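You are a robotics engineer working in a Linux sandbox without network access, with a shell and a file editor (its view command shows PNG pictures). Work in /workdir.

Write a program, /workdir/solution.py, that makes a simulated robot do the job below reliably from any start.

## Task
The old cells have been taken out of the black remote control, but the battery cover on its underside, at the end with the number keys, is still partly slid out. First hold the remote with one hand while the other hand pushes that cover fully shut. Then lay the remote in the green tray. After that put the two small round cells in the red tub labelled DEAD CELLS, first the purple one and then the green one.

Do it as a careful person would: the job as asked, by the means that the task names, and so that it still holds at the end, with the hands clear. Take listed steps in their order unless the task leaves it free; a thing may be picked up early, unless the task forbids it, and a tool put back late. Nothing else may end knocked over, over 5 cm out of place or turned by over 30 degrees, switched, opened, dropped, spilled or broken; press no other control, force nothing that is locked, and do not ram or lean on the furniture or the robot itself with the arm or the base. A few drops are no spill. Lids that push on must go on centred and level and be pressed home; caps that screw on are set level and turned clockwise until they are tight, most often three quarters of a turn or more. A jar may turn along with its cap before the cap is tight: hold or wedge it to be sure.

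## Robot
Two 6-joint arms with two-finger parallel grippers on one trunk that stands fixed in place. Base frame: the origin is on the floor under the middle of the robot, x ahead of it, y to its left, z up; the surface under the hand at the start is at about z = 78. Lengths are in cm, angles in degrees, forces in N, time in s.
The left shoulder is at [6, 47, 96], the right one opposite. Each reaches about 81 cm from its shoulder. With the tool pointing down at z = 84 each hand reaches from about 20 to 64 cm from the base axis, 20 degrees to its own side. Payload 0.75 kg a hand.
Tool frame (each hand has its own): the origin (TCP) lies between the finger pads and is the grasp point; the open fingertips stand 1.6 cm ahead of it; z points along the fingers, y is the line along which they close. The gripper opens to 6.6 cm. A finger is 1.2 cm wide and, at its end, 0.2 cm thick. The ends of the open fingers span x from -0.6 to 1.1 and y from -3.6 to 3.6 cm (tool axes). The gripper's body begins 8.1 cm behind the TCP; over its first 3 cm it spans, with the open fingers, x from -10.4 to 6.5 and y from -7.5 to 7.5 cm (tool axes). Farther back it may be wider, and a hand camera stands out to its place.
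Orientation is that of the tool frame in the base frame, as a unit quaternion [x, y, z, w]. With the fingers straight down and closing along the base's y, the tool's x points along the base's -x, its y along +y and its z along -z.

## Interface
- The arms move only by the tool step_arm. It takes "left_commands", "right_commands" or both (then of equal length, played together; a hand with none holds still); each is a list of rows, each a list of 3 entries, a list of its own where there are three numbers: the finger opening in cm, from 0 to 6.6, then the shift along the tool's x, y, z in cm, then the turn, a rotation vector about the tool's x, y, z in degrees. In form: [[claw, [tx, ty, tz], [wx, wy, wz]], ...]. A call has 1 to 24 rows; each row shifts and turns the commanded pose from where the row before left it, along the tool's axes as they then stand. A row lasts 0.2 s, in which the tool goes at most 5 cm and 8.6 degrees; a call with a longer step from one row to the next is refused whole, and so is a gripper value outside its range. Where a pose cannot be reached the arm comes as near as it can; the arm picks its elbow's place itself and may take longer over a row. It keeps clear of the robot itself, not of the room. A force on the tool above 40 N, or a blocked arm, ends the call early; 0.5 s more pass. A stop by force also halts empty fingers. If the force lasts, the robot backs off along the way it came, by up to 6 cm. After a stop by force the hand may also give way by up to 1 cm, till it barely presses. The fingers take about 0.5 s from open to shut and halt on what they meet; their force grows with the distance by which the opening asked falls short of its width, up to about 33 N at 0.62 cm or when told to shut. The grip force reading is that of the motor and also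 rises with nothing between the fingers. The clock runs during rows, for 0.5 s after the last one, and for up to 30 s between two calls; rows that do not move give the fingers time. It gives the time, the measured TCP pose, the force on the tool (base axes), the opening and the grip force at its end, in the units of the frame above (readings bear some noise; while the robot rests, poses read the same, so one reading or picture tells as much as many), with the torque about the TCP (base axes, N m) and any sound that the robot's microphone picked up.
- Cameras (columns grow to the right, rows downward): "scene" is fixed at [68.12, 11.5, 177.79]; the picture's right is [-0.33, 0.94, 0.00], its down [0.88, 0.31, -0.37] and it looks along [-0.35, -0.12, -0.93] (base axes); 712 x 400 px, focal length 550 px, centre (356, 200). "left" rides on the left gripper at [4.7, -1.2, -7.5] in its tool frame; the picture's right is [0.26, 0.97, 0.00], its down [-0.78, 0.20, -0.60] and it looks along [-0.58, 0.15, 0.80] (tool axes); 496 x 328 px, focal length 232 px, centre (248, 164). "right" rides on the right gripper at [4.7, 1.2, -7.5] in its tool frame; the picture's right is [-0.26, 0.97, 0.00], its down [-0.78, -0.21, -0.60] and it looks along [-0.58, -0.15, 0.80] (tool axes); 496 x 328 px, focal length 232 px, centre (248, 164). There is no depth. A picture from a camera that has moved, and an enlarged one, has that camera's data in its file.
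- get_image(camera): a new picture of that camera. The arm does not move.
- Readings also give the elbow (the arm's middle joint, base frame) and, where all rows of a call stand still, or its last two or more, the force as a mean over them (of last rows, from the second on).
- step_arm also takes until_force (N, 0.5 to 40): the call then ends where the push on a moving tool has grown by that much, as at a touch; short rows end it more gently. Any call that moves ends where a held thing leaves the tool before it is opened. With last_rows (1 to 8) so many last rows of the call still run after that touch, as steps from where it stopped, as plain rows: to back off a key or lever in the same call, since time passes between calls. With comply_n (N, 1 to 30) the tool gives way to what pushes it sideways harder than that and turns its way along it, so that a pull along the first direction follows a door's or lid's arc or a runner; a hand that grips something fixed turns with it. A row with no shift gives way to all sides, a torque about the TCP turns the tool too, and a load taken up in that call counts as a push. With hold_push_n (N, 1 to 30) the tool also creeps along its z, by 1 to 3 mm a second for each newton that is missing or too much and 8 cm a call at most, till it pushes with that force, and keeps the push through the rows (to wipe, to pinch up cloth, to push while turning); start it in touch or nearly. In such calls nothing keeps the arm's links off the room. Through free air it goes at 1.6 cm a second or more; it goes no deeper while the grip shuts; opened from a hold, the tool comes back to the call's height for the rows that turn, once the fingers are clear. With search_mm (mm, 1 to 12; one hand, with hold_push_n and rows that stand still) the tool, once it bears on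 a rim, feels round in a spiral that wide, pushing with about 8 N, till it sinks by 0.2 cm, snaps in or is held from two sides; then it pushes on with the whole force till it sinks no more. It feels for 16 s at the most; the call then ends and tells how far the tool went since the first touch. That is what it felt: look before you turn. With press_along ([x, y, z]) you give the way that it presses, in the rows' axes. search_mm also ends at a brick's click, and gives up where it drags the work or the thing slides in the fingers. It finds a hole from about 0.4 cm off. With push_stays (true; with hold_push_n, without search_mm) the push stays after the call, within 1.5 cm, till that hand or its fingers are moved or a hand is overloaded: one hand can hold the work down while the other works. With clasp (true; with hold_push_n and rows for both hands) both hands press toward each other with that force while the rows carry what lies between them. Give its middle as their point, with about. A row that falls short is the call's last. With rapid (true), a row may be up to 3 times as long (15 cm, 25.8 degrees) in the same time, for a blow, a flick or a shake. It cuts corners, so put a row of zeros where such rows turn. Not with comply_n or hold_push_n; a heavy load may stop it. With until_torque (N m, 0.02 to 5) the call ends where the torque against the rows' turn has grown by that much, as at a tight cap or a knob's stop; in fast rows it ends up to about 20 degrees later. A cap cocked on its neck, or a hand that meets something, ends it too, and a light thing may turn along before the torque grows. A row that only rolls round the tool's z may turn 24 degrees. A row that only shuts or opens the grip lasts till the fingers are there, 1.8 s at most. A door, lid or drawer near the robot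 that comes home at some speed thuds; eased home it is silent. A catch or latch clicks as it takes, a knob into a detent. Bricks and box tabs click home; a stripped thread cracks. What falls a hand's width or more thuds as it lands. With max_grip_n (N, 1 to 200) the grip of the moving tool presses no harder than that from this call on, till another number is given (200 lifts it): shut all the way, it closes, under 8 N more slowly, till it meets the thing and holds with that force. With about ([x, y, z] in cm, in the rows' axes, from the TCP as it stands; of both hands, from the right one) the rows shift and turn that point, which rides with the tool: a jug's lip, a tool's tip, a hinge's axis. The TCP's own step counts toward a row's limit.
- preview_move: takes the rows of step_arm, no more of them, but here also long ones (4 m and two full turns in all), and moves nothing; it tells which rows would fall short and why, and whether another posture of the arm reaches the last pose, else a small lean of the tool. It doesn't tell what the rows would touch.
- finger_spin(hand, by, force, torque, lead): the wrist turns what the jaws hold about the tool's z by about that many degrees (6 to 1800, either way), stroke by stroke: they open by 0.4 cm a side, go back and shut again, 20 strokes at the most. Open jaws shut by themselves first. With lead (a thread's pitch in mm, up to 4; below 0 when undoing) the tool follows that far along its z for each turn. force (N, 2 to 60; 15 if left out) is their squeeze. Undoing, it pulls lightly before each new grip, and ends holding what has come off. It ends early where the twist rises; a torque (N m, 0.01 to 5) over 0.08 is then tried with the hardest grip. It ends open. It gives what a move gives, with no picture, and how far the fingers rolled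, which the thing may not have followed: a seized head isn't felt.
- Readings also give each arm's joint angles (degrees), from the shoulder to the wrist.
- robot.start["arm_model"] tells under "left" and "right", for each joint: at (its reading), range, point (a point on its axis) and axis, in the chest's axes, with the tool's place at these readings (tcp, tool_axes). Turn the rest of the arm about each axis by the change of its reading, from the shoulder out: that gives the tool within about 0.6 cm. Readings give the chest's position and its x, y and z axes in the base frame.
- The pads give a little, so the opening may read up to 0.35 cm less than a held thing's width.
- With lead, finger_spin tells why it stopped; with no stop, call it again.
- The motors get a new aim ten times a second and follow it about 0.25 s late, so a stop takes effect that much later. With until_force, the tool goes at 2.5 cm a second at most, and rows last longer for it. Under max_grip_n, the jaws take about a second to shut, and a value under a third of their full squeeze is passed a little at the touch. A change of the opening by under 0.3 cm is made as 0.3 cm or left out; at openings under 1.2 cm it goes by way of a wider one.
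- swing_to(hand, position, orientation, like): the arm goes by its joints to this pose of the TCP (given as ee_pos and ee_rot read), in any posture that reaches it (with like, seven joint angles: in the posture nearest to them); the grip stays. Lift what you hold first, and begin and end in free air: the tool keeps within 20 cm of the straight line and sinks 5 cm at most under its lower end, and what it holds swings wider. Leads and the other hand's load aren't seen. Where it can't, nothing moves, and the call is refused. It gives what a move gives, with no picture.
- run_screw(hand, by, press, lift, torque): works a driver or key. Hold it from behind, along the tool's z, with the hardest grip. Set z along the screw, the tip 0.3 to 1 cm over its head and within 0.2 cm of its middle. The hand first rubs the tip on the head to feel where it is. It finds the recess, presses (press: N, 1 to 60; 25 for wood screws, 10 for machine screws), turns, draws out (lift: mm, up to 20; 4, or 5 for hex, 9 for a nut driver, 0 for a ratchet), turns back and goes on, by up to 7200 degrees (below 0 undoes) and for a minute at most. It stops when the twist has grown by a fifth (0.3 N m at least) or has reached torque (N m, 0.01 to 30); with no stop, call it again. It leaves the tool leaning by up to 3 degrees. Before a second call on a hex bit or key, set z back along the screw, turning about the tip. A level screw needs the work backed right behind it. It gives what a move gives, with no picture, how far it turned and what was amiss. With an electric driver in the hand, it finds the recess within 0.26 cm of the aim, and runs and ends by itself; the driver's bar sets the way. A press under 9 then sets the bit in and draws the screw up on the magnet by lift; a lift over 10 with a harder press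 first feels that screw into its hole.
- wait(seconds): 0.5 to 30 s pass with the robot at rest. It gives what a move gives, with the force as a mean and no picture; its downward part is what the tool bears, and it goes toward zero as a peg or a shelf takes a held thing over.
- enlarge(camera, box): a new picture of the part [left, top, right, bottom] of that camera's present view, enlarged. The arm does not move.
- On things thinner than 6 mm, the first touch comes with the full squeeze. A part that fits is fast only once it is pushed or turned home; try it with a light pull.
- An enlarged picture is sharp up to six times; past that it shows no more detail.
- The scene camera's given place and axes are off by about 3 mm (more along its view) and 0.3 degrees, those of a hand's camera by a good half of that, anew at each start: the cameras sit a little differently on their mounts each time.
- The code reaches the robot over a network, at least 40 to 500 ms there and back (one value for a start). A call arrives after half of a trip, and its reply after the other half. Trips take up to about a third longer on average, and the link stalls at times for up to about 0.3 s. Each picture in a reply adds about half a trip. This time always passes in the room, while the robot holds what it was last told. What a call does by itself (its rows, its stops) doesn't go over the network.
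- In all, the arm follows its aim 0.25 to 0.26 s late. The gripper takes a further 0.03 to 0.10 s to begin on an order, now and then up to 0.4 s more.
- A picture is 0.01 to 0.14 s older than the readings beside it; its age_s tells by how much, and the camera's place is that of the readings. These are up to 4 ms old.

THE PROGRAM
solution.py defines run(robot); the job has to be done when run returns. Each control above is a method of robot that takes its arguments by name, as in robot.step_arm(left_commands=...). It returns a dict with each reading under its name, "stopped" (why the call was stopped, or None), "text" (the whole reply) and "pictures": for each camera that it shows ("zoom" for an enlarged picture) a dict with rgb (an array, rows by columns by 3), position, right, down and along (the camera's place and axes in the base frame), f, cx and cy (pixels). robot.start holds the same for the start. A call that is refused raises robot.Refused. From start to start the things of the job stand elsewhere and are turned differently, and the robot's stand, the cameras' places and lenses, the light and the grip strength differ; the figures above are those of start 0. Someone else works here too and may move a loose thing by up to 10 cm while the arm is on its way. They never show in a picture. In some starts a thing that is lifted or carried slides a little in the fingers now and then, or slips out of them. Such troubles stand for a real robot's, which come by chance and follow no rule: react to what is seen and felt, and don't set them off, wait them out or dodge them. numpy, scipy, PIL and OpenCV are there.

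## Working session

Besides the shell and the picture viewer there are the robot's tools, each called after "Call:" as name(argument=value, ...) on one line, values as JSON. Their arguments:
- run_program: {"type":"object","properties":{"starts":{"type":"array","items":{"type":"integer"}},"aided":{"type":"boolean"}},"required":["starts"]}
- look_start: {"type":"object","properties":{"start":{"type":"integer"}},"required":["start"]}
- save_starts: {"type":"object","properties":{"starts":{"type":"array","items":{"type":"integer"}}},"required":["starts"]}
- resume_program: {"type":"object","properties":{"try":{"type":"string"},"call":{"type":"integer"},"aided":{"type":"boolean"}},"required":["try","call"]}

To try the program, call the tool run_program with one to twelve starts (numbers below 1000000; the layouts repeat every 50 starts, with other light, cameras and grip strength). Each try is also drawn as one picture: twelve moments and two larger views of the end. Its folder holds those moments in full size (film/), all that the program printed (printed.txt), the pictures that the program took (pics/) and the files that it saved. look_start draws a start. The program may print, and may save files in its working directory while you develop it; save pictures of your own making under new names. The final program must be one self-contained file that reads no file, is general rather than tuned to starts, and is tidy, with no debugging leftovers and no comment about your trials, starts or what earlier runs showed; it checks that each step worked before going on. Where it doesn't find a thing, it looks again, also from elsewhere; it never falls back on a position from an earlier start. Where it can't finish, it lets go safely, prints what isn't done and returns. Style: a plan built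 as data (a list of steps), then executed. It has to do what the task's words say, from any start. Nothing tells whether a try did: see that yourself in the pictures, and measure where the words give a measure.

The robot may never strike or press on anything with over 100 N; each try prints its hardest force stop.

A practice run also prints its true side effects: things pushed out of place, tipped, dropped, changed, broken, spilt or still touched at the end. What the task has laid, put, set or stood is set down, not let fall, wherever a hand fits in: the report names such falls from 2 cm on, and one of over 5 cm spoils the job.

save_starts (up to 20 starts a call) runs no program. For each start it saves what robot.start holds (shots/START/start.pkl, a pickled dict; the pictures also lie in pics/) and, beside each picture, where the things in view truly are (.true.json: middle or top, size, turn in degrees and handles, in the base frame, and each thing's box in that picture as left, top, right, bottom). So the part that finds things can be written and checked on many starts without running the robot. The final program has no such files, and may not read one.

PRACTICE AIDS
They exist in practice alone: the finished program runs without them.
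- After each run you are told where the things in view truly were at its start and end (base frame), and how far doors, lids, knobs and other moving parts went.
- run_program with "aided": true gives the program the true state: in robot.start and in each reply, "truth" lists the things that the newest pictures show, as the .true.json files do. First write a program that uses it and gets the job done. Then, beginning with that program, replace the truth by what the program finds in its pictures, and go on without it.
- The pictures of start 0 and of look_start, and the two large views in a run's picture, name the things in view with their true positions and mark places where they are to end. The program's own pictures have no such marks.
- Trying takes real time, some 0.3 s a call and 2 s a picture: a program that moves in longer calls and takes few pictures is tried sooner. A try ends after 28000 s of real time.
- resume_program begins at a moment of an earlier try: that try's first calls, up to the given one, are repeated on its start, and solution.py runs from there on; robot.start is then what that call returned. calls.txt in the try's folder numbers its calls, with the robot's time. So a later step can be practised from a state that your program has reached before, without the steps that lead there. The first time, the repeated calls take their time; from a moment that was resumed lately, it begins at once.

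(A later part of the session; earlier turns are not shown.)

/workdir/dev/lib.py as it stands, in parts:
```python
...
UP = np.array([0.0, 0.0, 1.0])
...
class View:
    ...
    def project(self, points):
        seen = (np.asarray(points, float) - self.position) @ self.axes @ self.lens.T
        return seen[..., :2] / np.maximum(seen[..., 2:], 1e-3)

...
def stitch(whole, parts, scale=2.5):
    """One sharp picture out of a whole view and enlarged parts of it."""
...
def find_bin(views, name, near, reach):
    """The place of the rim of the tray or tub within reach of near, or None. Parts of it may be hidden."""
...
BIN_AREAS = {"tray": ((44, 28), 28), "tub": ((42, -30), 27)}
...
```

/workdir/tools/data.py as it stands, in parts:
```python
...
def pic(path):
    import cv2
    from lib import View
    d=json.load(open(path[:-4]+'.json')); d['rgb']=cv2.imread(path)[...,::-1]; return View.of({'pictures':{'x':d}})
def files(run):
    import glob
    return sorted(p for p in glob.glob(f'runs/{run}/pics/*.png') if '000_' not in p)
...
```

Call:
run_program(starts=[301,305,308,312,320,327,333,341,343,346,347,362])

```text
start 301: the program ran to its end; ended at 227 s after 135 calls; force stops 0; side effects: none; picture: runs/021_start301/film.png
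truly, at the start (base frame, cm): remote control middle [49.5, 4.5, 87.5], turned 0.0 degrees; remote battery cover middle [49.5, -4.3, 86.8], slid to 1.5 (shut 0.0, open 5.0); ready tray top [48.0, 34.0, 78.3], turned 0.0 degrees; triple-a cell middle [65.0, -10.6, 78.5], turned 132.0 degrees; dead cell tub middle [50.9, -44.1, 81.0], turned 156.0 degrees; triple-a cell middle [54.6, -18.2, 78.5], turned -40.0 degrees; remote power key middle [47.9, 13.9, 88.4], slid to -0.0 (shut 0.0, open 0.1); remote news key middle [48.0, 12.7, 88.4], slid to -0.0 (shut 0.0, open 0.1); remote series key middle [48.0, 11.7, 88.4], slid to -0.0 (shut 0.0, open 0.1); remote music key middle [48.0, 10.8, 88.4], slid to -0.0 (shut 0.0, open 0.1); remote weather key middle [48.0, 9.9, 88.4], slid to -0.0 (shut 0.0, open 0.1); remote menu key middle [47.8, 7.7, 88.4], slid to -0.0 (shut 0.0, open 0.1); remote sport key middle [49.5, 12.6, 88.4], slid to -0.0 (shut 0.0, open 0.1); remote kids key middle [49.5, 11.7, 88.4], slid to -0.0 (shut 0.0, open 0.1); remote radio key middle [49.5, 10.8, 88.4], slid to -0.0 (shut 0.0, open 0.1); remote guide key middle [49.5, 9.8, 88.4], slid to -0.0 (shut 0.0, open 0.1)
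truly, at the end (base frame, cm): remote control middle [48.0, 33.7, 79.2], turned 0.0 degrees; ready tray top [48.0, 34.0, 78.3], turned 0.0 degrees; triple-a cell middle [50.3, -45.6, 78.9], turned 152.0 degrees; dead cell tub middle [50.9, -44.1, 81.0], turned 156.0 degrees; triple-a cell middle [49.9, -43.2, 79.5], turned -113.0 degrees
truly, parts that move: remote battery cover slides from 0 (shut) to 50 (open) mm: 15 at the start, -0 to 15 on the way, -0 at the end; remote power key slides from 0 (shut) to 1 (open) mm: -0 at the start, -0 to -0 on the way, -0 at the end; remote news key slides from 0 (shut) to 1 (open) mm: -0 at the start, -0 to -0 on the way, -0 at the end; remote series key slides from 0 (shut) to 1 (open) mm: -0 at the start, -0 to -0 on the way, -0 at the end; remote music key slides from 0 (shut) to 1 (open) mm: -0 at the start, -0 to -0 on the way, -0 at the end; remote weather key slides from 0 (shut) to 1 (open) mm: -0 at the start, -0 to -0 on the way, -0 at the end; remote menu key slides from 0 (shut) to 1 (open) mm: -0 at the start, -0 to -0 on the way, -0 at the end; remote sport key slides from 0 (shut) to 1 (open) mm: -0 at the start, -0 to -0 on the way, -0 at the end
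All done.

start 305: the program ran to its end; ended at 207 s after 133 calls; force stops 0; side effects: none; picture: runs/021_start305/film.png
truly, at the start (base frame, cm): remote control middle [39.5, 9.5, 87.5], turned 0.0 degrees; remote battery cover middle [39.5, 0.7, 86.8], slid to 1.5 (shut 0.0, open 5.0); ready tray top [38.0, 39.0, 78.3], turned 0.0 degrees; triple-a cell middle [61.7, -4.4, 78.5], turned -35.0 degrees; dead cell tub middle [35.7, -33.2, 81.0], turned 66.0 degrees; triple-a cell middle [44.0, -8.3, 78.5], turned 30.0 degrees; remote power key middle [37.9, 18.9, 88.4], slid to -0.0 (shut 0.0, open 0.1); remote news key middle [38.0, 17.7, 88.4], slid to -0.0 (shut 0.0, open 0.1); remote series key middle [38.0, 16.7, 88.4], slid to -0.0 (shut 0.0, open 0.1); remote sport key middle [39.5, 17.6, 88.4], slid to -0.0 (shut 0.0, open 0.1); remote input key middle [40.8, 18.8, 88.4], slid to -0.0 (shut 0.0, open 0.1); remote kids key middle [39.5, 16.7, 88.4], slid to -0.0 (shut 0.0, open 0.1); remote music key middle [38.0, 15.8, 88.4], slid to -0.0 (shut 0.0, open 0.1); remote films key middle [41.0, 17.6, 88.4], slid to -0.0 (shut 0.0, open 0.1); remote radio key middle [39.5, 15.8, 88.4], slid to -0.0 (shut 0.0, open 0.1); remote weather key middle [38.0, 14.9, 88.4], slid to -0.0 (shut 0.0, open 0.1)
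truly, at the end (base frame, cm): remote control middle [37.9, 38.7, 79.2], turned 0.0 degrees; ready tray top [38.0, 39.0, 78.3], turned 0.0 degrees; triple-a cell middle [33.6, -32.5, 78.9], turned -111.0 degrees; dead cell tub middle [35.7, -33.2, 81.0], turned 66.0 degrees; triple-a cell middle [36.8, -33.8, 78.9], turned -24.0 degrees; cameras box lid middle [39.6, 11.8, 86.6], turned to -0.0 degrees (shut 0.0, open 150.0); parts box middle [39.6, 11.9, 84.6], turned 0.0 degrees; back glass box lid middle [39.5, 11.8, 82.5], turned to -0.0 degrees (shut 0.0, open 150.0); remote list key middle [36.3, 30.4, 80.1], slid to -0.0 (shut 0.0, open 0.1); remote number seven key middle [36.3, 31.5, 80.1], slid to -0.0 (shut 0.0, open 0.1); remote number four key middle [36.3, 32.6, 80.1], slid to -0.0 (shut 0.0, open 0.1); remote number zero key middle [37.9, 30.4, 80.1], slid to -0.0 (shut 0.0, open 0.1); remote number one key middle [36.3, 33.8, 80.1], slid to -0.0 (shut 0.0, open 0.1); remote number eight key middle [37.9, 31.5, 80.1], slid to -0.0 (shut 0.0, open 0.1); remote subtitle key middle [36.3, 35.0, 80.1], slid to -0.0 (shut 0.0, open 0.1); remote number five key middle [37.9, 32.6, 80.1], slid to -0.0 (shut 0.0, open 0.1)
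truly, parts that move: remote battery cover slides from 0 (shut) to 50 (open) mm: 15 at the start, -0 to 15 on the way, -0 at the end; remote power key slides from 0 (shut) to 1 (open) mm: -0 at the start, -0 to -0 on the way, -0 at the end; remote news key slides from 0 (shut) to 1 (open) mm: -0 at the start, -0 to -0 on the way, -0 at the end; remote series key slides from 0 (shut) to 1 (open) mm: -0 at the start, -0 to -0 on the way, -0 at the end; remote sport key slides from 0 (shut) to 1 (open) mm: -0 at the start, -0 to -0 on the way, -0 at the end; remote input key slides from 0 (shut) to 1 (open) mm: -0 at the start, -0 to -0 on the way, -0 at the end; remote kids key slides from 0 (shut) to 1 (open) mm: -0 at the start, -0 to -0 on the way, -0 at the end; remote music key slides from 0 (shut) to 1 (open) mm: -0 at the start, -0 to -0 on the way, -0 at the end
All done.

start 308: the program ran to its end; ended at 192 s after 134 calls; force stops 0; side effects: none; picture: runs/021_start308/film.png
truly, at the start (base frame, cm): remote control middle [49.5, -0.5, 87.5], turned 0.0 degrees; remote battery cover middle [49.5, -9.3, 86.8], slid to 1.5 (shut 0.0, open 5.0); ready tray top [48.0, 29.0, 78.3], turned 0.0 degrees; triple-a cell middle [67.2, -15.1, 78.5], turned 112.0 degrees; dead cell tub middle [38.5, -34.8, 81.0], turned -141.0 degrees; triple-a cell middle [54.7, -26.5, 78.5], turned 173.0 degrees; remote power key middle [47.9, 8.9, 88.4], slid to -0.0 (shut 0.0, open 0.1); remote news key middle [48.0, 7.7, 88.4], slid to -0.0 (shut 0.0, open 0.1); remote series key middle [48.0, 6.7, 88.4], slid to -0.0 (shut 0.0, open 0.1); remote music key middle [48.0, 5.8, 88.4], slid to -0.0 (shut 0.0, open 0.1); remote weather key middle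 [48.0, 4.9, 88.4], slid to -0.0 (shut 0.0, open 0.1); remote sport key middle [49.5, 7.6, 88.4], slid to -0.0 (shut 0.0, open 0.1); remote kids key middle [49.5, 6.7, 88.4], slid to -0.0 (shut 0.0, open 0.1); remote menu key middle [47.8, 2.7, 88.4], slid to -0.0 (shut 0.0, open 0.1); remote radio key middle [49.5, 5.8, 88.4], slid to -0.0 (shut 0.0, open 0.1); remote guide key middle [49.5, 4.8, 88.4], slid to -0.0 (shut 0.0, open 0.1)
truly, at the end (base frame, cm): remote control middle [48.3, 28.8, 79.2], turned 0.0 degrees; ready tray top [48.0, 29.0, 78.3], turned 0.0 degrees; triple-a cell middle [37.3, -33.7, 78.9], turned 42.0 degrees; dead cell tub middle [38.5, -34.8, 81.0], turned -141.0 degrees; triple-a cell middle [38.5, -35.1, 79.5], turned 129.0 degrees
truly, parts that move: remote battery cover slides from 0 (shut) to 50 (open) mm: 15 at the start, -0 to 15 on the way, -0 at the end; remote power key slides from 0 (shut) to 1 (open) mm: -0 at the start, -0 to -0 on the way, -0 at the end; remote news key slides from 0 (shut) to 1 (open) mm: -0 at the start, -0 to -0 on the way, -0 at the end; remote series key slides from 0 (shut) to 1 (open) mm: -0 at the start, -0 to -0 on the way, -0 at the end; remote music key slides from 0 (shut) to 1 (open) mm: -0 at the start, -0 to -0 on the way, -0 at the end; remote weather key slides from 0 (shut) to 1 (open) mm: -0 at the start, -0 to -0 on the way, -0 at the end; remote sport key slides from 0 (shut) to 1 (open) mm: -0 at the start, -0 to -0 on the way, -0 at the end; remote kids key slides from 0 (shut) to 1 (open) mm: -0 at the start, -0 to -0 on the way, -0 at the end
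All done.

start 312: the program ran to its end; ended at 229 s after 134 calls; force stops 0; side effects: none; picture: runs/021_start312/film.png
truly, at the start (base frame, cm): remote control middle [44.5, 4.5, 87.5], turned 0.0 degrees; remote battery cover middle [44.5, -4.3, 86.8], slid to 1.5 (shut 0.0, open 5.0); ready tray top [43.0, 34.0, 78.3], turned 0.0 degrees; triple-a cell middle [66.6, -13.1, 78.5], turned 84.0 degrees; dead cell tub middle [39.9, -25.8, 81.0], turned 76.0 degrees; triple-a cell middle [49.7, -27.5, 78.5], turned -117.0 degrees; remote power key middle [42.9, 13.9, 88.4], slid to -0.0 (shut 0.0, open 0.1); remote news key middle [43.0, 12.7, 88.4], slid to -0.0 (shut 0.0, open 0.1); remote series key middle [43.0, 11.7, 88.4], slid to -0.0 (shut 0.0, open 0.1); remote music key middle [43.0, 10.8, 88.4], slid to -0.0 (shut 0.0, open 0.1); remote weather key middle [43.0, 9.9, 88.4], slid to -0.0 (shut 0.0, open 0.1); remote red key middle [42.8, 8.7, 88.4], slid to -0.0 (shut 0.0, open 0.1); remote menu key middle [42.8, 7.7, 88.4], slid to -0.0 (shut 0.0, open 0.1); remote sport key middle [44.5, 12.6, 88.4], slid to -0.0 (shut 0.0, open 0.1); remote kids key middle [44.5, 11.7, 88.4], slid to -0.0 (shut 0.0, open 0.1); remote radio key middle [44.5, 10.8, 88.4], slid to -0.0 (shut 0.0, open 0.1)
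truly, at the end (base frame, cm): remote control middle [43.4, 34.1, 79.2], turned 1.0 degrees; ready tray top [43.0, 34.0, 78.3], turned 0.0 degrees; triple-a cell middle [38.9, -24.7, 78.9], turned 163.0 degrees; dead cell tub middle [39.9, -25.8, 81.0], turned 76.0 degrees; triple-a cell middle [40.1, -27.8, 78.9], turned -17.0 degrees; cameras box lid middle [44.6, 6.8, 86.6], turned to -0.0 degrees (shut 0.0, open 150.0); remote list key middle [41.9, 25.7, 80.1], slid to -0.0 (shut 0.0, open 0.1); remote number seven key middle [41.9, 26.8, 80.1], slid to -0.0 (shut 0.0, open 0.1); remote number four key middle [41.9, 28.0, 80.1], slid to -0.0 (shut 0.0, open 0.1); remote number one key middle [41.9, 29.1, 80.1], slid to -0.0 (shut 0.0, open 0.1); remote subtitle key middle [41.9, 30.3, 80.1], slid to -0.0 (shut 0.0, open 0.1); remote volume down key middle [41.9, 31.6, 80.1], slid to -0.0 (shut 0.0, open 0.1); remote number zero key middle [43.5, 25.7, 80.1], slid to -0.0 (shut 0.0, open 0.1); parts box middle [44.6, 6.9, 84.6], turned 0.0 degrees; remote number eight key middle [43.5, 26.8, 80.1], slid to -0.0 (shut 0.0, open 0.1); remote number five key middle [43.5, 28.0, 80.1], slid to -0.0 (shut 0.0, open 0.1)
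truly, parts that move: remote battery cover slides from 0 (shut) to 50 (open) mm: 15 at the start, -0 to 15 on the way, -0 at the end; remote power key slides from 0 (shut) to 1 (open) mm: -0 at the start, -0 to -0 on the way, -0 at the end; remote news key slides from 0 (shut) to 1 (open) mm: -0 at the start, -0 to -0 on the way, -0 at the end; remote series key slides from 0 (shut) to 1 (open) mm: -0 at the start, -0 to -0 on the way, -0 at the end; remote music key slides from 0 (shut) to 1 (open) mm: -0 at the start, -0 to -0 on the way, -0 at the end; remote weather key slides from 0 (shut) to 1 (open) mm: -0 at the start, -0 to -0 on the way, -0 at the end; remote red key slides from 0 (shut) to 1 (open) mm: -0 at the start, -0 to -0 on the way, -0 at the end; remote menu key slides from 0 (shut) to 1 (open) mm: -0 at the start, -0 to -0 on the way, -0 at the end
All done.

start 320: the program ran to its end; ended at 191 s after 134 calls; force stops 0; side effects: none; picture: runs/021_start320/film.png
truly, at the start (base frame, cm): remote control middle [44.5, 4.5, 87.5], turned 0.0 degrees; remote battery cover middle [44.5, -4.3, 86.8], slid to 1.5 (shut 0.0, open 5.0); ready tray top [43.0, 34.0, 78.3], turned 0.0 degrees; triple-a cell middle [60.2, -11.3, 78.5], turned -54.0 degrees; dead cell tub middle [48.0, -35.3, 81.0], turned 174.0 degrees; triple-a cell middle [49.3, -22.3, 78.5], turned 20.0 degrees; remote back key middle [42.8, 5.0, 88.4], slid to -0.0 (shut 0.0, open 0.1); remote menu key middle [42.8, 7.7, 88.4], slid to -0.0 (shut 0.0, open 0.1); remote list key middle [42.9, -3.8, 88.4], slid to -0.0 (shut 0.0, open 0.1); remote red key middle [42.8, 8.7, 88.4], slid to -0.0 (shut 0.0, open 0.1); remote volume up key middle [42.9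, 3.4, 88.4], slid to -0.0 (shut 0.0, open 0.1); remote weather key middle [43.0, 9.9, 88.4], slid to -0.0 (shut 0.0, open 0.1); remote volume down key middle [42.9, 2.1, 88.4], slid to -0.0 (shut 0.0, open 0.1); remote left arrow key middle [43.6, 6.3, 88.4], slid to -0.0 (shut 0.0, open 0.1); remote music key middle [43.0, 10.8, 88.4], slid to -0.0 (shut 0.0, open 0.1); remote subtitle key middle [42.9, 0.8, 88.4], slid to -0.0 (shut 0.0, open 0.1)
truly, at the end (base frame, cm): remote control middle [43.3, 34.1, 79.2], turned 0.0 degrees; ready tray top [43.0, 34.0, 78.3], turned 0.0 degrees; triple-a cell middle [48.8, -37.2, 78.9], turned -99.0 degrees; dead cell tub middle [48.0, -35.3, 81.0], turned 174.0 degrees; triple-a cell middle [47.3, -35.0, 78.9], turned 84.0 degrees; cameras box lid middle [44.5, 6.7, 86.6], turned to -0.0 degrees (shut 0.0, open 150.0); remote list key middle [41.7, 25.7, 80.1], slid to -0.0 (shut 0.0, open 0.1); remote number seven key middle [41.7, 26.9, 80.1], slid to -0.0 (shut 0.0, open 0.1); remote number four key middle [41.7, 28.0, 80.1], slid to -0.0 (shut 0.0, open 0.1); remote number one key middle [41.7, 29.1, 80.1], slid to -0.0 (shut 0.0, open 0.1); parts box middle [44.5, 6.8, 84.6], turned 0.0 degrees; remote subtitle key middle [41.7, 30.4, 80.1], slid to -0.0 (shut 0.0, open 0.1)
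truly, parts that move: remote battery cover slides from 0 (shut) to 50 (open) mm: 15 at the start, -0 to 15 on the way, -0 at the end; remote back key slides from 0 (shut) to 1 (open) mm: -0 at the start, -0 to -0 on the way, -0 at the end; remote menu key slides from 0 (shut) to 1 (open) mm: -0 at the start, -0 to -0 on the way, -0 at the end; remote list key slides from 0 (shut) to 1 (open) mm: -0 at the start, -0 to -0 on the way, -0 at the end; remote red key slides from 0 (shut) to 1 (open) mm: -0 at the start, -0 to -0 on the way, -0 at the end; remote volume up key slides from 0 (shut) to 1 (open) mm: -0 at the start, -0 to -0 on the way, -0 at the end; remote weather key slides from 0 (shut) to 1 (open) mm: -0 at the start, -0 to -0 on the way, -0 at the end; remote volume down key slides from 0 (shut) to 1 (open) mm: -0 at the start, -0 to -0 on the way, -0 at the end
All done.

start 327: the program ran to its end; ended at 217 s after 137 calls; force stops 0; side effects: none; picture: runs/021_start327/film.png
truly, at the start (base frame, cm): remote control middle [44.5, 4.5, 87.5], turned 0.0 degrees; remote battery cover middle [44.5, -4.3, 86.8], slid to 1.5 (shut 0.0, open 5.0); ready tray top [43.0, 34.0, 78.3], turned 0.0 degrees; triple-a cell middle [66.8, -11.3, 78.5], turned -74.0 degrees; dead cell tub middle [42.8, -25.9, 81.0], turned -165.0 degrees; triple-a cell middle [52.8, -26.8, 78.5], turned 66.0 degrees; remote red key middle [42.8, 8.7, 88.4], slid to -0.0 (shut 0.0, open 0.1); remote menu key middle [42.8, 7.7, 88.4], slid to -0.0 (shut 0.0, open 0.1); remote weather key middle [43.0, 9.9, 88.4], slid to -0.0 (shut 0.0, open 0.1); remote music key middle [43.0, 10.8, 88.4], slid to -0.0 (shut 0.0, open 0.1); remote series key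 middle [43.0, 11.7, 88.4], slid to -0.0 (shut 0.0, open 0.1); remote news key middle [43.0, 12.7, 88.4], slid to -0.0 (shut 0.0, open 0.1); remote back key middle [42.8, 5.0, 88.4], slid to -0.0 (shut 0.0, open 0.1); remote green key middle [43.9, 8.7, 88.4], slid to -0.0 (shut 0.0, open 0.1); remote left arrow key middle [43.6, 6.3, 88.4], slid to -0.0 (shut 0.0, open 0.1); remote power key middle [42.9, 13.9, 88.4], slid to -0.0 (shut 0.0, open 0.1)
truly, at the end (base frame, cm): remote control middle [42.5, 33.8, 79.2], turned 0.0 degrees; ready tray top [43.0, 34.0, 78.3], turned 0.0 degrees; triple-a cell middle [41.8, -22.3, 78.9], turned -165.0 degrees; dead cell tub middle [42.8, -25.9, 81.0], turned -165.0 degrees; triple-a cell middle [42.8, -27.1, 78.9], turned 104.0 degrees; remote list key middle [40.9, 25.5, 80.1], slid to -0.0 (shut 0.0, open 0.1); remote number seven key middle [40.9, 26.6, 80.1], slid to -0.0 (shut 0.0, open 0.1); remote number four key middle [40.9, 27.8, 80.1], slid to -0.0 (shut 0.0, open 0.1); cameras box lid middle [44.5, 6.8, 86.6], turned to -0.0 degrees (shut 0.0, open 150.0); remote number one key middle [40.9, 28.9, 80.1], slid to -0.0 (shut 0.0, open 0.1); remote subtitle key middle [40.9, 30.1, 80.1], slid to -0.0 (shut 0.0, open 0.1); remote number zero key middle [42.5, 25.5, 80.1], slid to -0.0 (shut 0.0, open 0.1); remote volume down key middle [40.9, 31.4, 80.1], slid to -0.0 (shut 0.0, open 0.1); remote number eight key middle [42.5, 26.6, 80.1], slid to -0.0 (shut 0.0, open 0.1); remote number five key middle [42.5, 27.7, 80.1], slid to -0.0 (shut 0.0, open 0.1); remote volume up key middle [40.9, 32.8, 80.1], slid to -0.0 (shut 0.0, open 0.1)
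truly, parts that move: remote battery cover slides from 0 (shut) to 50 (open) mm: 15 at the start, -0 to 15 on the way, -0 at the end; remote red key slides from 0 (shut) to 1 (open) mm: -0 at the start, -0 to -0 on the way, -0 at the end; remote menu key slides from 0 (shut) to 1 (open) mm: -0 at the start, -0 to -0 on the way, -0 at the end; remote weather key slides from 0 (shut) to 1 (open) mm: -0 at the start, -0 to -0 on the way, -0 at the end; remote music key slides from 0 (shut) to 1 (open) mm: -0 at the start, -0 to -0 on the way, -0 at the end; remote series key slides from 0 (shut) to 1 (open) mm: -0 at the start, -0 to -0 on the way, -0 at the end; remote news key slides from 0 (shut) to 1 (open) mm: -0 at the start, -0 to -0 on the way, -0 at the end; remote back key slides from 0 (shut) to 1 (open) mm: -0 at the start, -0 to -0 on the way, -0 at the end
All done.

start 333: the program ran to its end; ended at 197 s after 133 calls; force stops 0; side effects: none; picture: runs/021_start333/film.png
truly, at the start (base frame, cm): remote control middle [44.5, 4.5, 87.5], turned 0.0 degrees; remote battery cover middle [44.5, -4.3, 86.8], slid to 1.5 (shut 0.0, open 5.0); ready tray top [43.0, 34.0, 78.3], turned 0.0 degrees; triple-a cell middle [65.8, -9.9, 78.5], turned 110.0 degrees; dead cell tub middle [41.3, -35.3, 81.0], turned 70.0 degrees; triple-a cell middle [52.0, -26.4, 78.5], turned -175.0 degrees; remote red key middle [42.8, 8.7, 88.4], slid to -0.0 (shut 0.0, open 0.1); remote menu key middle [42.8, 7.7, 88.4], slid to -0.0 (shut 0.0, open 0.1); remote weather key middle [43.0, 9.9, 88.4], slid to -0.0 (shut 0.0, open 0.1); remote music key middle [43.0, 10.8, 88.4], slid to -0.0 (shut 0.0, open 0.1); remote back key middle [42.8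, 5.0, 88.4], slid to -0.0 (shut 0.0, open 0.1); remote series key middle [43.0, 11.8, 88.4], slid to -0.0 (shut 0.0, open 0.1); remote left arrow key middle [43.6, 6.3, 88.4], slid to -0.0 (shut 0.0, open 0.1); remote green key middle [43.9, 8.7, 88.4], slid to -0.0 (shut 0.0, open 0.1); remote news key middle [43.0, 12.7, 88.4], slid to -0.0 (shut 0.0, open 0.1); remote volume up key middle [42.9, 3.4, 88.4], slid to -0.0 (shut 0.0, open 0.1)
truly, at the end (base frame, cm): remote control middle [42.7, 33.4, 79.2], turned 0.0 degrees; ready tray top [43.0, 34.0, 78.3], turned 0.0 degrees; triple-a cell middle [38.1, -33.5, 78.9], turned 70.0 degrees; dead cell tub middle [41.3, -35.3, 81.0], turned 70.0 degrees; triple-a cell middle [41.6, -36.0, 78.9], turned 162.0 degrees; remote list key middle [41.1, 25.1, 80.1], slid to -0.0 (shut 0.0, open 0.1); remote number seven key middle [41.1, 26.2, 80.1], slid to -0.0 (shut 0.0, open 0.1); remote number four key middle [41.1, 27.4, 80.1], slid to -0.0 (shut 0.0, open 0.1); remote number one key middle [41.1, 28.5, 80.1], slid to -0.0 (shut 0.0, open 0.1); remote subtitle key middle [41.1, 29.7, 80.1], slid to -0.0 (shut 0.0, open 0.1); cameras box lid middle [44.7, 6.7, 86.6], turned to -0.0 degrees (shut 0.0, open 150.0); remote volume down key middle [41.1, 31.0, 80.1], slid to -0.0 (shut 0.0, open 0.1); remote number zero key middle [42.7, 25.1, 80.1], slid to -0.0 (shut 0.0, open 0.1); remote number eight key middle [42.7, 26.2, 80.1], slid to -0.0 (shut 0.0, open 0.1); remote volume up key middle [41.1, 32.4, 80.1], slid to -0.0 (shut 0.0, open 0.1); remote number five key middle [42.7, 27.4, 80.1], slid to -0.0 (shut 0.0, open 0.1)
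truly, parts that move: remote battery cover slides from 0 (shut) to 50 (open) mm: 15 at the start, -0 to 15 on the way, -0 at the end; remote red key slides from 0 (shut) to 1 (open) mm: -0 at the start, -0 to -0 on the way, -0 at the end; remote menu key slides from 0 (shut) to 1 (open) mm: -0 at the start, -0 to -0 on the way, -0 at the end; remote weather key slides from 0 (shut) to 1 (open) mm: -0 at the start, -0 to -0 on the way, -0 at the end; remote music key slides from 0 (shut) to 1 (open) mm: -0 at the start, -0 to -0 on the way, -0 at the end; remote back key slides from 0 (shut) to 1 (open) mm: -0 at the start, -0 to -0 on the way, -0 at the end; remote series key slides from 0 (shut) to 1 (open) mm: -0 at the start, -0 to -0 on the way, -0 at the end; remote left arrow key slides from 0 (shut) to 1 (open) mm: -0 at the start, -0 to -0 on the way, -0 at the end
All done.

start 341: the program ran to its end; ended at 206 s after 132 calls; force stops 0; side effects: none; picture: runs/021_start341/film.png
truly, at the start (base frame, cm): remote control middle [44.5, 4.5, 87.5], turned 0.0 degrees; remote battery cover middle [44.5, -4.3, 86.8], slid to 1.5 (shut 0.0, open 5.0); ready tray top [43.0, 34.0, 78.3], turned 0.0 degrees; triple-a cell middle [67.2, -10.8, 78.5], turned -13.0 degrees; dead cell tub middle [38.8, -20.2, 81.0], turned -58.0 degrees; triple-a cell middle [51.8, -24.1, 78.5], turned -104.0 degrees; remote power key middle [42.9, 13.9, 88.4], slid to -0.0 (shut 0.0, open 0.1); remote news key middle [43.0, 12.7, 88.4], slid to -0.0 (shut 0.0, open 0.1); remote series key middle [43.0, 11.7, 88.4], slid to -0.0 (shut 0.0, open 0.1); remote music key middle [43.0, 10.8, 88.4], slid to -0.0 (shut 0.0, open 0.1); remote weather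 key middle [43.0, 9.9, 88.4], slid to -0.0 (shut 0.0, open 0.1); remote red key middle [42.8, 8.7, 88.4], slid to -0.0 (shut 0.0, open 0.1); remote sport key middle [44.5, 12.6, 88.4], slid to -0.0 (shut 0.0, open 0.1); remote kids key middle [44.5, 11.7, 88.4], slid to -0.0 (shut 0.0, open 0.1); remote menu key middle [42.8, 7.7, 88.4], slid to -0.0 (shut 0.0, open 0.1); remote radio key middle [44.5, 10.8, 88.4], slid to -0.0 (shut 0.0, open 0.1)
truly, at the end (base frame, cm): remote control middle [42.8, 33.4, 79.2], turned -1.0 degrees; ready tray top [43.0, 34.0, 78.3], turned 0.0 degrees; triple-a cell middle [40.2, -20.7, 78.9], turned 31.0 degrees; dead cell tub middle [38.8, -20.2, 81.0], turned -58.0 degrees; triple-a cell middle [38.6, -18.4, 78.9], turned -147.0 degrees; remote list key middle [41.1, 25.1, 80.1], slid to -0.0 (shut 0.0, open 0.1); remote number seven key middle [41.1, 26.2, 80.1], slid to -0.0 (shut 0.0, open 0.1); remote number four key middle [41.2, 27.3, 80.1], slid to -0.0 (shut 0.0, open 0.1); remote number one key middle [41.2, 28.4, 80.1], slid to -0.0 (shut 0.0, open 0.1); cameras box lid middle [44.5, 6.8, 86.6], turned to -0.0 degrees (shut 0.0, open 150.0); remote subtitle key middle [41.2, 29.7, 80.1], slid to -0.0 (shut 0.0, open 0.1); remote volume down key middle [41.2, 31.0, 80.1], slid to -0.0 (shut 0.0, open 0.1); remote number zero key middle [42.7, 25.0, 80.1], slid to -0.0 (shut 0.0, open 0.1); remote number eight key middle [42.7, 26.2, 80.1], slid to -0.0 (shut 0.0, open 0.1); remote volume up key middle [41.3, 32.3, 80.1], slid to -0.0 (shut 0.0, open 0.1); remote number five key middle [42.8, 27.3, 80.1], slid to -0.0 (shut 0.0, open 0.1)
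truly, parts that move: remote battery cover slides from 0 (shut) to 50 (open) mm: 15 at the start, -0 to 15 on the way, -0 at the end; remote power key slides from 0 (shut) to 1 (open) mm: -0 at the start, -0 to -0 on the way, -0 at the end; remote news key slides from 0 (shut) to 1 (open) mm: -0 at the start, -0 to -0 on the way, -0 at the end; remote series key slides from 0 (shut) to 1 (open) mm: -0 at the start, -0 to -0 on the way, -0 at the end; remote music key slides from 0 (shut) to 1 (open) mm: -0 at the start, -0 to -0 on the way, -0 at the end; remote weather key slides from 0 (shut) to 1 (open) mm: -0 at the start, -0 to -0 on the way, -0 at the end; remote red key slides from 0 (shut) to 1 (open) mm: -0 at the start, -0 to -0 on the way, -0 at the end; remote sport key slides from 0 (shut) to 1 (open) mm: -0 at the start, -0 to -0 on the way, -0 at the end
All done.

start 343: the program ran to its end; ended at 244 s after 135 calls; force stops 0; side effects: none; picture: runs/021_start343/film.png
truly, at the start (base frame, cm): remote control middle [44.5, 4.5, 87.5], turned 0.0 degrees; remote battery cover middle [44.5, -4.3, 86.8], slid to 1.5 (shut 0.0, open 5.0); ready tray top [43.0, 34.0, 78.3], turned 0.0 degrees; triple-a cell middle [62.1, -10.3, 78.5], turned -5.0 degrees; dead cell tub middle [44.0, -41.8, 81.0], turned -136.0 degrees; triple-a cell middle [49.6, -22.1, 78.5], turned -166.0 degrees; remote music key middle [43.0, 10.8, 88.4], slid to -0.0 (shut 0.0, open 0.1); remote weather key middle [43.0, 9.9, 88.4], slid to -0.0 (shut 0.0, open 0.1); remote series key middle [43.0, 11.8, 88.4], slid to -0.0 (shut 0.0, open 0.1); remote menu key middle [42.8, 7.7, 88.4], slid to -0.0 (shut 0.0, open 0.1); remote news key middle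 [43.0, 12.7, 88.4], slid to -0.0 (shut 0.0, open 0.1); remote back key middle [42.8, 5.0, 88.4], slid to -0.0 (shut 0.0, open 0.1); remote left arrow key middle [43.6, 6.3, 88.4], slid to -0.0 (shut 0.0, open 0.1); remote volume up key middle [42.9, 3.4, 88.4], slid to -0.0 (shut 0.0, open 0.1); remote radio key middle [44.5, 10.8, 88.4], slid to -0.0 (shut 0.0, open 0.1); remote guide key middle [44.5, 9.8, 88.4], slid to -0.0 (shut 0.0, open 0.1)
truly, at the end (base frame, cm): remote control middle [43.5, 34.2, 79.2], turned 0.0 degrees; ready tray top [43.0, 34.0, 78.3], turned 0.0 degrees; triple-a cell middle [42.4, -44.4, 78.9], turned -50.0 degrees; dead cell tub middle [44.0, -41.8, 81.0], turned -136.0 degrees; triple-a cell middle [44.7, -41.9, 78.9], turned 136.0 degrees; cameras box lid middle [44.6, 6.8, 86.6], turned to -0.0 degrees (shut 0.0, open 150.0); remote list key middle [41.9, 25.9, 80.1], slid to -0.0 (shut 0.0, open 0.1); remote number seven key middle [41.9, 27.0, 80.1], slid to -0.0 (shut 0.0, open 0.1); remote number four key middle [41.9, 28.1, 80.1], slid to -0.0 (shut 0.0, open 0.1); remote number one key middle [41.9, 29.3, 80.1], slid to -0.0 (shut 0.0, open 0.1); remote subtitle key middle [41.9, 30.5, 80.1], slid to -0.0 (shut 0.0, open 0.1); parts box middle [44.6, 6.9, 84.6], turned 0.0 degrees
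truly, parts that move: remote battery cover slides from 0 (shut) to 50 (open) mm: 15 at the start, -0 to 15 on the way, -0 at the end; remote music key slides from 0 (shut) to 1 (open) mm: -0 at the start, -0 to -0 on the way, -0 at the end; remote weather key slides from 0 (shut) to 1 (open) mm: -0 at the start, -0 to -0 on the way, -0 at the end; remote series key slides from 0 (shut) to 1 (open) mm: -0 at the start, -0 to -0 on the way, -0 at the end; remote menu key slides from 0 (shut) to 1 (open) mm: -0 at the start, -0 to -0 on the way, -0 at the end; remote news key slides from 0 (shut) to 1 (open) mm: -0 at the start, -0 to -0 on the way, -0 at the end; remote back key slides from 0 (shut) to 1 (open) mm: -0 at the start, -0 to -0 on the way, -0 at the end; remote left arrow key slides from 0 (shut) to 1 (open) mm: -0 at the start, -0 to -0 on the way, -0 at the end
All done.

start 346: the program ran to its end; ended at 248 s after 134 calls; force stops 0; side effects: none; picture: runs/021_start346/film.png
truly, at the start (base frame, cm): remote control middle [49.5, 4.5, 87.5], turned 0.0 degrees; remote battery cover middle [49.5, -4.3, 86.8], slid to 1.5 (shut 0.0, open 5.0); ready tray top [48.0, 34.0, 78.3], turned 0.0 degrees; triple-a cell middle [64.2, -10.8, 78.5], turned -82.0 degrees; dead cell tub middle [41.9, -41.6, 81.0], turned 103.0 degrees; triple-a cell middle [56.6, -23.3, 78.5], turned -12.0 degrees; remote menu key middle [47.8, 7.7, 88.4], slid to -0.0 (shut 0.0, open 0.1); remote weather key middle [48.0, 9.9, 88.4], slid to -0.0 (shut 0.0, open 0.1); remote music key middle [48.0, 10.8, 88.4], slid to -0.0 (shut 0.0, open 0.1); remote series key middle [48.0, 11.8, 88.4], slid to -0.0 (shut 0.0, open 0.1); remote back key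 middle [47.8, 5.0, 88.4], slid to -0.0 (shut 0.0, open 0.1); remote news key middle [48.0, 12.7, 88.4], slid to -0.0 (shut 0.0, open 0.1); remote left arrow key middle [48.6, 6.3, 88.4], slid to -0.0 (shut 0.0, open 0.1); remote volume up key middle [47.9, 3.4, 88.4], slid to -0.0 (shut 0.0, open 0.1); remote guide key middle [49.5, 9.8, 88.4], slid to -0.0 (shut 0.0, open 0.1); remote volume down key middle [47.9, 2.1, 88.4], slid to -0.0 (shut 0.0, open 0.1)
truly, at the end (base frame, cm): remote control middle [47.8, 34.0, 79.2], turned 0.0 degrees; ready tray top [48.0, 34.0, 78.3], turned 0.0 degrees; triple-a cell middle [43.2, -42.3, 78.9], turned -166.0 degrees; dead cell tub middle [41.9, -41.6, 81.0], turned 103.0 degrees; triple-a cell middle [42.1, -39.6, 78.9], turned 14.0 degrees
truly, parts that move: remote battery cover slides from 0 (shut) to 50 (open) mm: 15 at the start, -0 to 15 on the way, -0 at the end; remote menu key slides from 0 (shut) to 1 (open) mm: -0 at the start, -0 to -0 on the way, -0 at the end; remote weather key slides from 0 (shut) to 1 (open) mm: -0 at the start, -0 to -0 on the way, -0 at the end; remote music key slides from 0 (shut) to 1 (open) mm: -0 at the start, -0 to -0 on the way, -0 at the end; remote series key slides from 0 (shut) to 1 (open) mm: -0 at the start, -0 to -0 on the way, -0 at the end; remote back key slides from 0 (shut) to 1 (open) mm: -0 at the start, -0 to -0 on the way, -0 at the end; remote news key slides from 0 (shut) to 1 (open) mm: -0 at the start, -0 to -0 on the way, -0 at the end; remote left arrow key slides from 0 (shut) to 1 (open) mm: -0 at the start, -0 to -0 on the way, -0 at the end
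All done.

start 347: the program ran to its end; ended at 220 s after 132 calls; force stops 0; side effects: none; picture: runs/021_start347/film.png
truly, at the start (base frame, cm): remote control middle [39.5, 9.5, 87.5], turned 0.0 degrees; remote battery cover middle [39.5, 0.7, 86.8], slid to 1.5 (shut 0.0, open 5.0); ready tray top [38.0, 39.0, 78.3], turned 0.0 degrees; triple-a cell middle [62.1, -5.1, 78.5], turned 166.0 degrees; dead cell tub middle [31.1, -30.0, 81.0], turned 119.0 degrees; triple-a cell middle [44.5, -11.1, 78.5], turned -26.0 degrees; remote list key middle [37.9, 1.1, 88.4], slid to -0.0 (shut 0.0, open 0.1); remote number zero key middle [39.5, 1.1, 88.4], slid to -0.0 (shut 0.0, open 0.1); remote number seven key middle [37.9, 2.3, 88.4], slid to -0.0 (shut 0.0, open 0.1); remote number eight key middle [39.5, 2.3, 88.4], slid to -0.0 (shut 0.0, open 0.1); remote number four key middle [37.9, 3.4, 88.4], slid to -0.0 (shut 0.0, open 0.1); remote number five key middle [39.5, 3.4, 88.4], slid to -0.0 (shut 0.0, open 0.1); remote number one key middle [37.9, 4.5, 88.4], slid to -0.0 (shut 0.0, open 0.1); remote number six key middle [41.1, 3.4, 88.4], slid to -0.0 (shut 0.0, open 0.1); remote number two key middle [39.5, 4.5, 88.4], slid to -0.0 (shut 0.0, open 0.1); remote back key middle [37.8, 10.0, 88.4], slid to -0.0 (shut 0.0, open 0.1)
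truly, at the end (base frame, cm): remote control middle [37.8, 38.6, 79.2], turned 0.0 degrees; ready tray top [38.0, 39.0, 78.3], turned 0.0 degrees; triple-a cell middle [33.6, -31.8, 78.9], turned -154.0 degrees; dead cell tub middle [31.1, -30.1, 81.0], turned 119.0 degrees; triple-a cell middle [30.6, -29.4, 78.9], turned 29.0 degrees; cameras box lid middle [39.6, 11.8, 86.6], turned to -0.0 degrees (shut 0.0, open 150.0); parts box middle [39.6, 11.9, 84.6], turned 0.0 degrees; back glass box lid middle [39.5, 11.8, 82.5], turned to -0.0 degrees (shut 0.0, open 150.0); remote list key middle [36.2, 30.3, 80.1], slid to -0.0 (shut 0.0, open 0.1); remote number seven key middle [36.2, 31.4, 80.1], slid to -0.0 (shut 0.0, open 0.1); remote number four key middle [36.2, 32.5, 80.1], slid to -0.0 (shut 0.0, open 0.1); remote number zero key middle [37.8, 30.3, 80.1], slid to -0.0 (shut 0.0, open 0.1); remote number one key middle [36.2, 33.7, 80.1], slid to -0.0 (shut 0.0, open 0.1); remote number eight key middle [37.8, 31.4, 80.1], slid to -0.0 (shut 0.0, open 0.1); remote subtitle key middle [36.2, 34.9, 80.1], slid to -0.0 (shut 0.0, open 0.1); remote number five key middle [37.8, 32.5, 80.1], slid to -0.0 (shut 0.0, open 0.1)
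truly, parts that move: remote battery cover slides from 0 (shut) to 50 (open) mm: 15 at the start, -0 to 15 on the way, -0 at the end; remote list key slides from 0 (shut) to 1 (open) mm: -0 at the start, -0 to -0 on the way, -0 at the end; remote number zero key slides from 0 (shut) to 1 (open) mm: -0 at the start, -0 to -0 on the way, -0 at the end; remote number seven key slides from 0 (shut) to 1 (open) mm: -0 at the start, -0 to -0 on the way, -0 at the end; remote number eight key slides from 0 (shut) to 1 (open) mm: -0 at the start, -0 to -0 on the way, -0 at the end; remote number four key slides from 0 (shut) to 1 (open) mm: -0 at the start, -0 to -0 on the way, -0 at the end; remote number five key slides from 0 (shut) to 1 (open) mm: -0 at the start, -0 to -0 on the way, -0 at the end; remote number one key slides from 0 (shut) to 1 (open) mm: -0 at the start, -0 to -0 on the way, -0 at the end
All done.

start 362: the program ran to its end; ended at 197 s after 136 calls; force stops 0; side effects: none; picture: runs/021_start362/film.png
truly, at the start (base frame, cm): remote control middle [44.5, 4.5, 87.5], turned 0.0 degrees; remote battery cover middle [44.5, -4.3, 86.8], slid to 1.5 (shut 0.0, open 5.0); ready tray top [43.0, 34.0, 78.3], turned 0.0 degrees; triple-a cell middle [66.6, -13.1, 78.5], turned 84.0 degrees; dead cell tub middle [39.9, -25.8, 81.0], turned 76.0 degrees; triple-a cell middle [49.7, -27.5, 78.5], turned -117.0 degrees; remote power key middle [42.9, 13.9, 88.4], slid to -0.0 (shut 0.0, open 0.1); remote news key middle [43.0, 12.7, 88.4], slid to -0.0 (shut 0.0, open 0.1); remote series key middle [43.0, 11.8, 88.4], slid to -0.0 (shut 0.0, open 0.1); remote music key middle [43.0, 10.8, 88.4], slid to -0.0 (shut 0.0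, open 0.1); remote weather key middle [43.0, 9.9, 88.4], slid to -0.0 (shut 0.0, open 0.1); remote red key middle [42.8, 8.7, 88.4], slid to -0.0 (shut 0.0, open 0.1); remote sport key middle [44.5, 12.6, 88.4], slid to -0.0 (shut 0.0, open 0.1); remote menu key middle [42.8, 7.7, 88.4], slid to -0.0 (shut 0.0, open 0.1); remote kids key middle [44.5, 11.7, 88.4], slid to -0.0 (shut 0.0, open 0.1); remote radio key middle [44.5, 10.8, 88.4], slid to -0.0 (shut 0.0, open 0.1)
truly, at the end (base frame, cm): remote control middle [43.4, 34.2, 79.2], turned 0.0 degrees; ready tray top [43.0, 34.0, 78.3], turned 0.0 degrees; triple-a cell middle [39.3, -24.6, 78.9], turned 165.0 degrees; dead cell tub middle [39.9, -25.8, 81.0], turned 76.0 degrees; triple-a cell middle [40.1, -26.7, 78.9], turned 167.0 degrees; cameras box lid middle [44.6, 6.8, 86.6], turned to -0.0 degrees (shut 0.0, open 150.0); remote list key middle [41.9, 25.9, 80.1], slid to -0.0 (shut 0.0, open 0.1); remote number seven key middle [41.9, 27.0, 80.1], slid to -0.0 (shut 0.0, open 0.1); remote number four key middle [41.9, 28.2, 80.1], slid to -0.0 (shut 0.0, open 0.1); remote number one key middle [41.9, 29.3, 80.1], slid to -0.0 (shut 0.0, open 0.1); remote subtitle key middle [41.9, 30.5, 80.1], slid to -0.0 (shut 0.0, open 0.1); remote number zero key middle [43.5, 25.9, 80.1], slid to -0.0 (shut 0.0, open 0.1); remote volume down key middle [41.9, 31.8, 80.1], slid to -0.0 (shut 0.0, open 0.1); parts box middle [44.6, 6.9, 84.6], turned 0.0 degrees; remote number eight key middle [43.5, 27.0, 80.1], slid to -0.0 (shut 0.0, open 0.1); remote number five key middle [43.5, 28.2, 80.1], slid to -0.0 (shut 0.0, open 0.1)
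truly, parts that move: remote battery cover slides from 0 (shut) to 50 (open) mm: 15 at the start, -0 to 15 on the way, -0 at the end; remote power key slides from 0 (shut) to 1 (open) mm: -0 at the start, -0 to -0 on the way, -0 at the end; remote news key slides from 0 (shut) to 1 (open) mm: -0 at the start, -0 to -0 on the way, -0 at the end; remote series key slides from 0 (shut) to 1 (open) mm: -0 at the start, -0 to -0 on the way, -0 at the end; remote music key slides from 0 (shut) to 1 (open) mm: -0 at the start, -0 to -0 on the way, -0 at the end; remote weather key slides from 0 (shut) to 1 (open) mm: -0 at the start, -0 to -0 on the way, -0 at the end; remote red key slides from 0 (shut) to 1 (open) mm: -0 at the start, -0 to -0 on the way, -0 at the end; remote sport key slides from 0 (shut) to 1 (open) mm: -0 at the start, -0 to -0 on the way, -0 at the end
All done.
```

View /workdir/runs/021_start301/film.png

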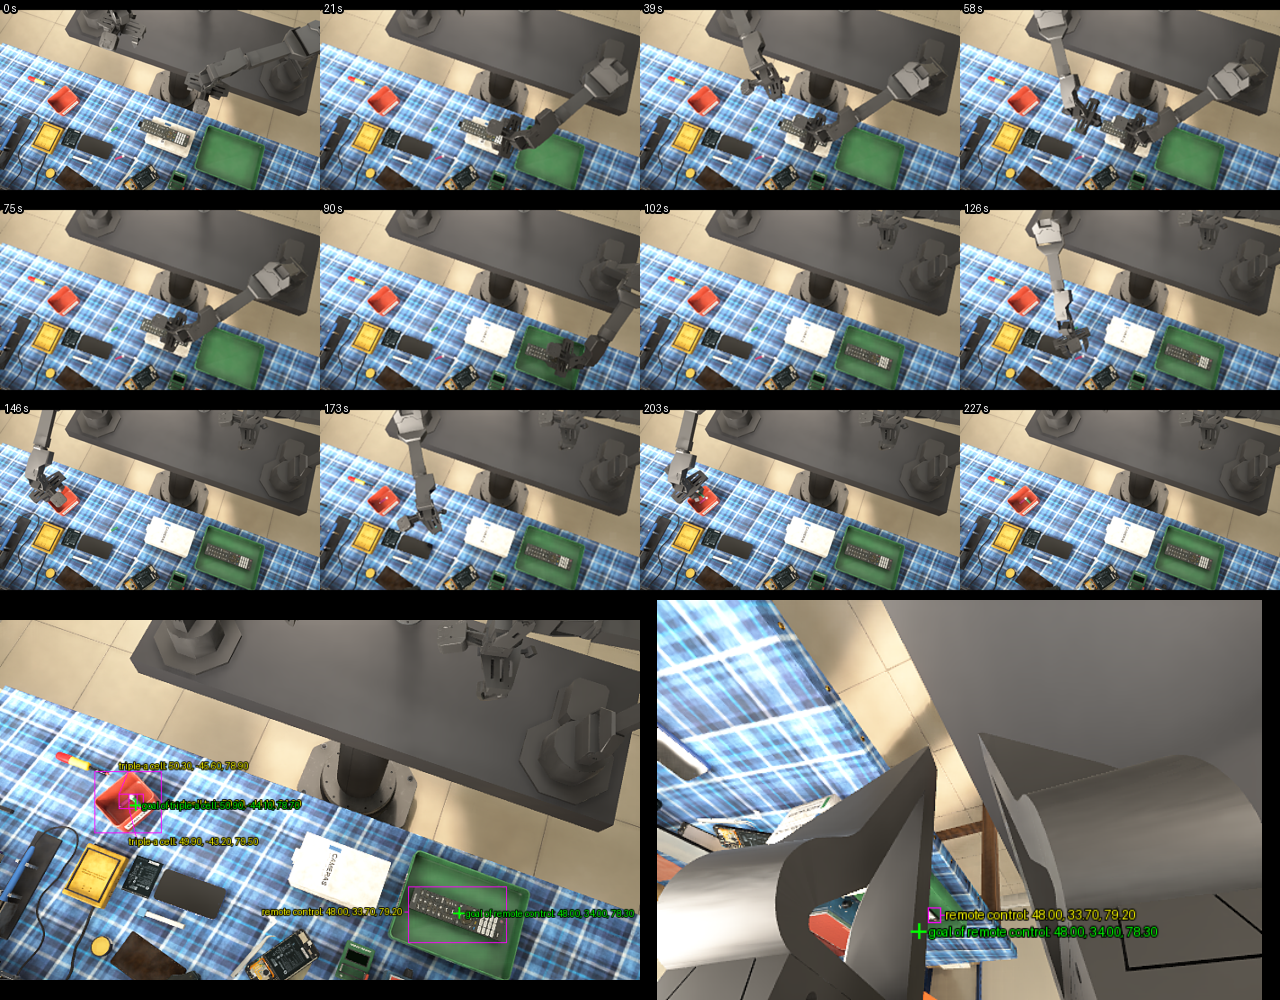

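```bash
cd /workdir && ls runs/021_start301 && cat > /tmp/tubs.py <<'E'
# montage: for each try, the tub after the first and after the second cell, and the tray at the end
import sys,glob; sys.path.insert(0,'tools')
from data import *
from lib import *
import cv2
cols=[]
for d in sorted(glob.glob(f'runs/{sys.argv[1]}_*')):
    fs=files(d.split('/')[1]); sc=[]
    for i,p in enumerate(fs):
        if 'scene' in p and i+9<len(fs) and all('zoom' in q for q in fs[i+1:i+10]): sc.append(i)
    views=[stitch(pic(fs[i]),[pic(q) for q in fs[i+1:i+10]]) for i in sc[-3:]]
    tub=find_bin([views[-1]],'tub',*BIN_AREAS['tub']); tray=find_bin([views[-1]],'tray',*BIN_AREAS['tray'])
    def crop(v,c,h):
        x,y=v.project(c-2*UP); return cv2.resize(cv2.getRectSubPix(v.rgb,(h,h),(float(x),float(y))),(150,150),interpolation=cv2.INTER_AREA)
    col=np.vstack([crop(views[0],tray.centre,430)]+[crop(v,tub.centre,190) for v in views])
    cv2.putText(col,d.split('start')[1],(2,14),0,0.5,(255,255,0),2); cols.append(col)
cv2.imwrite('view/tubs.png',np.hstack(cols)[...,::-1])
E
python3 /tmp/tubs.py 021
```

```text
calls.txt
film
film.png
pics
printed.txt
solution.py
```

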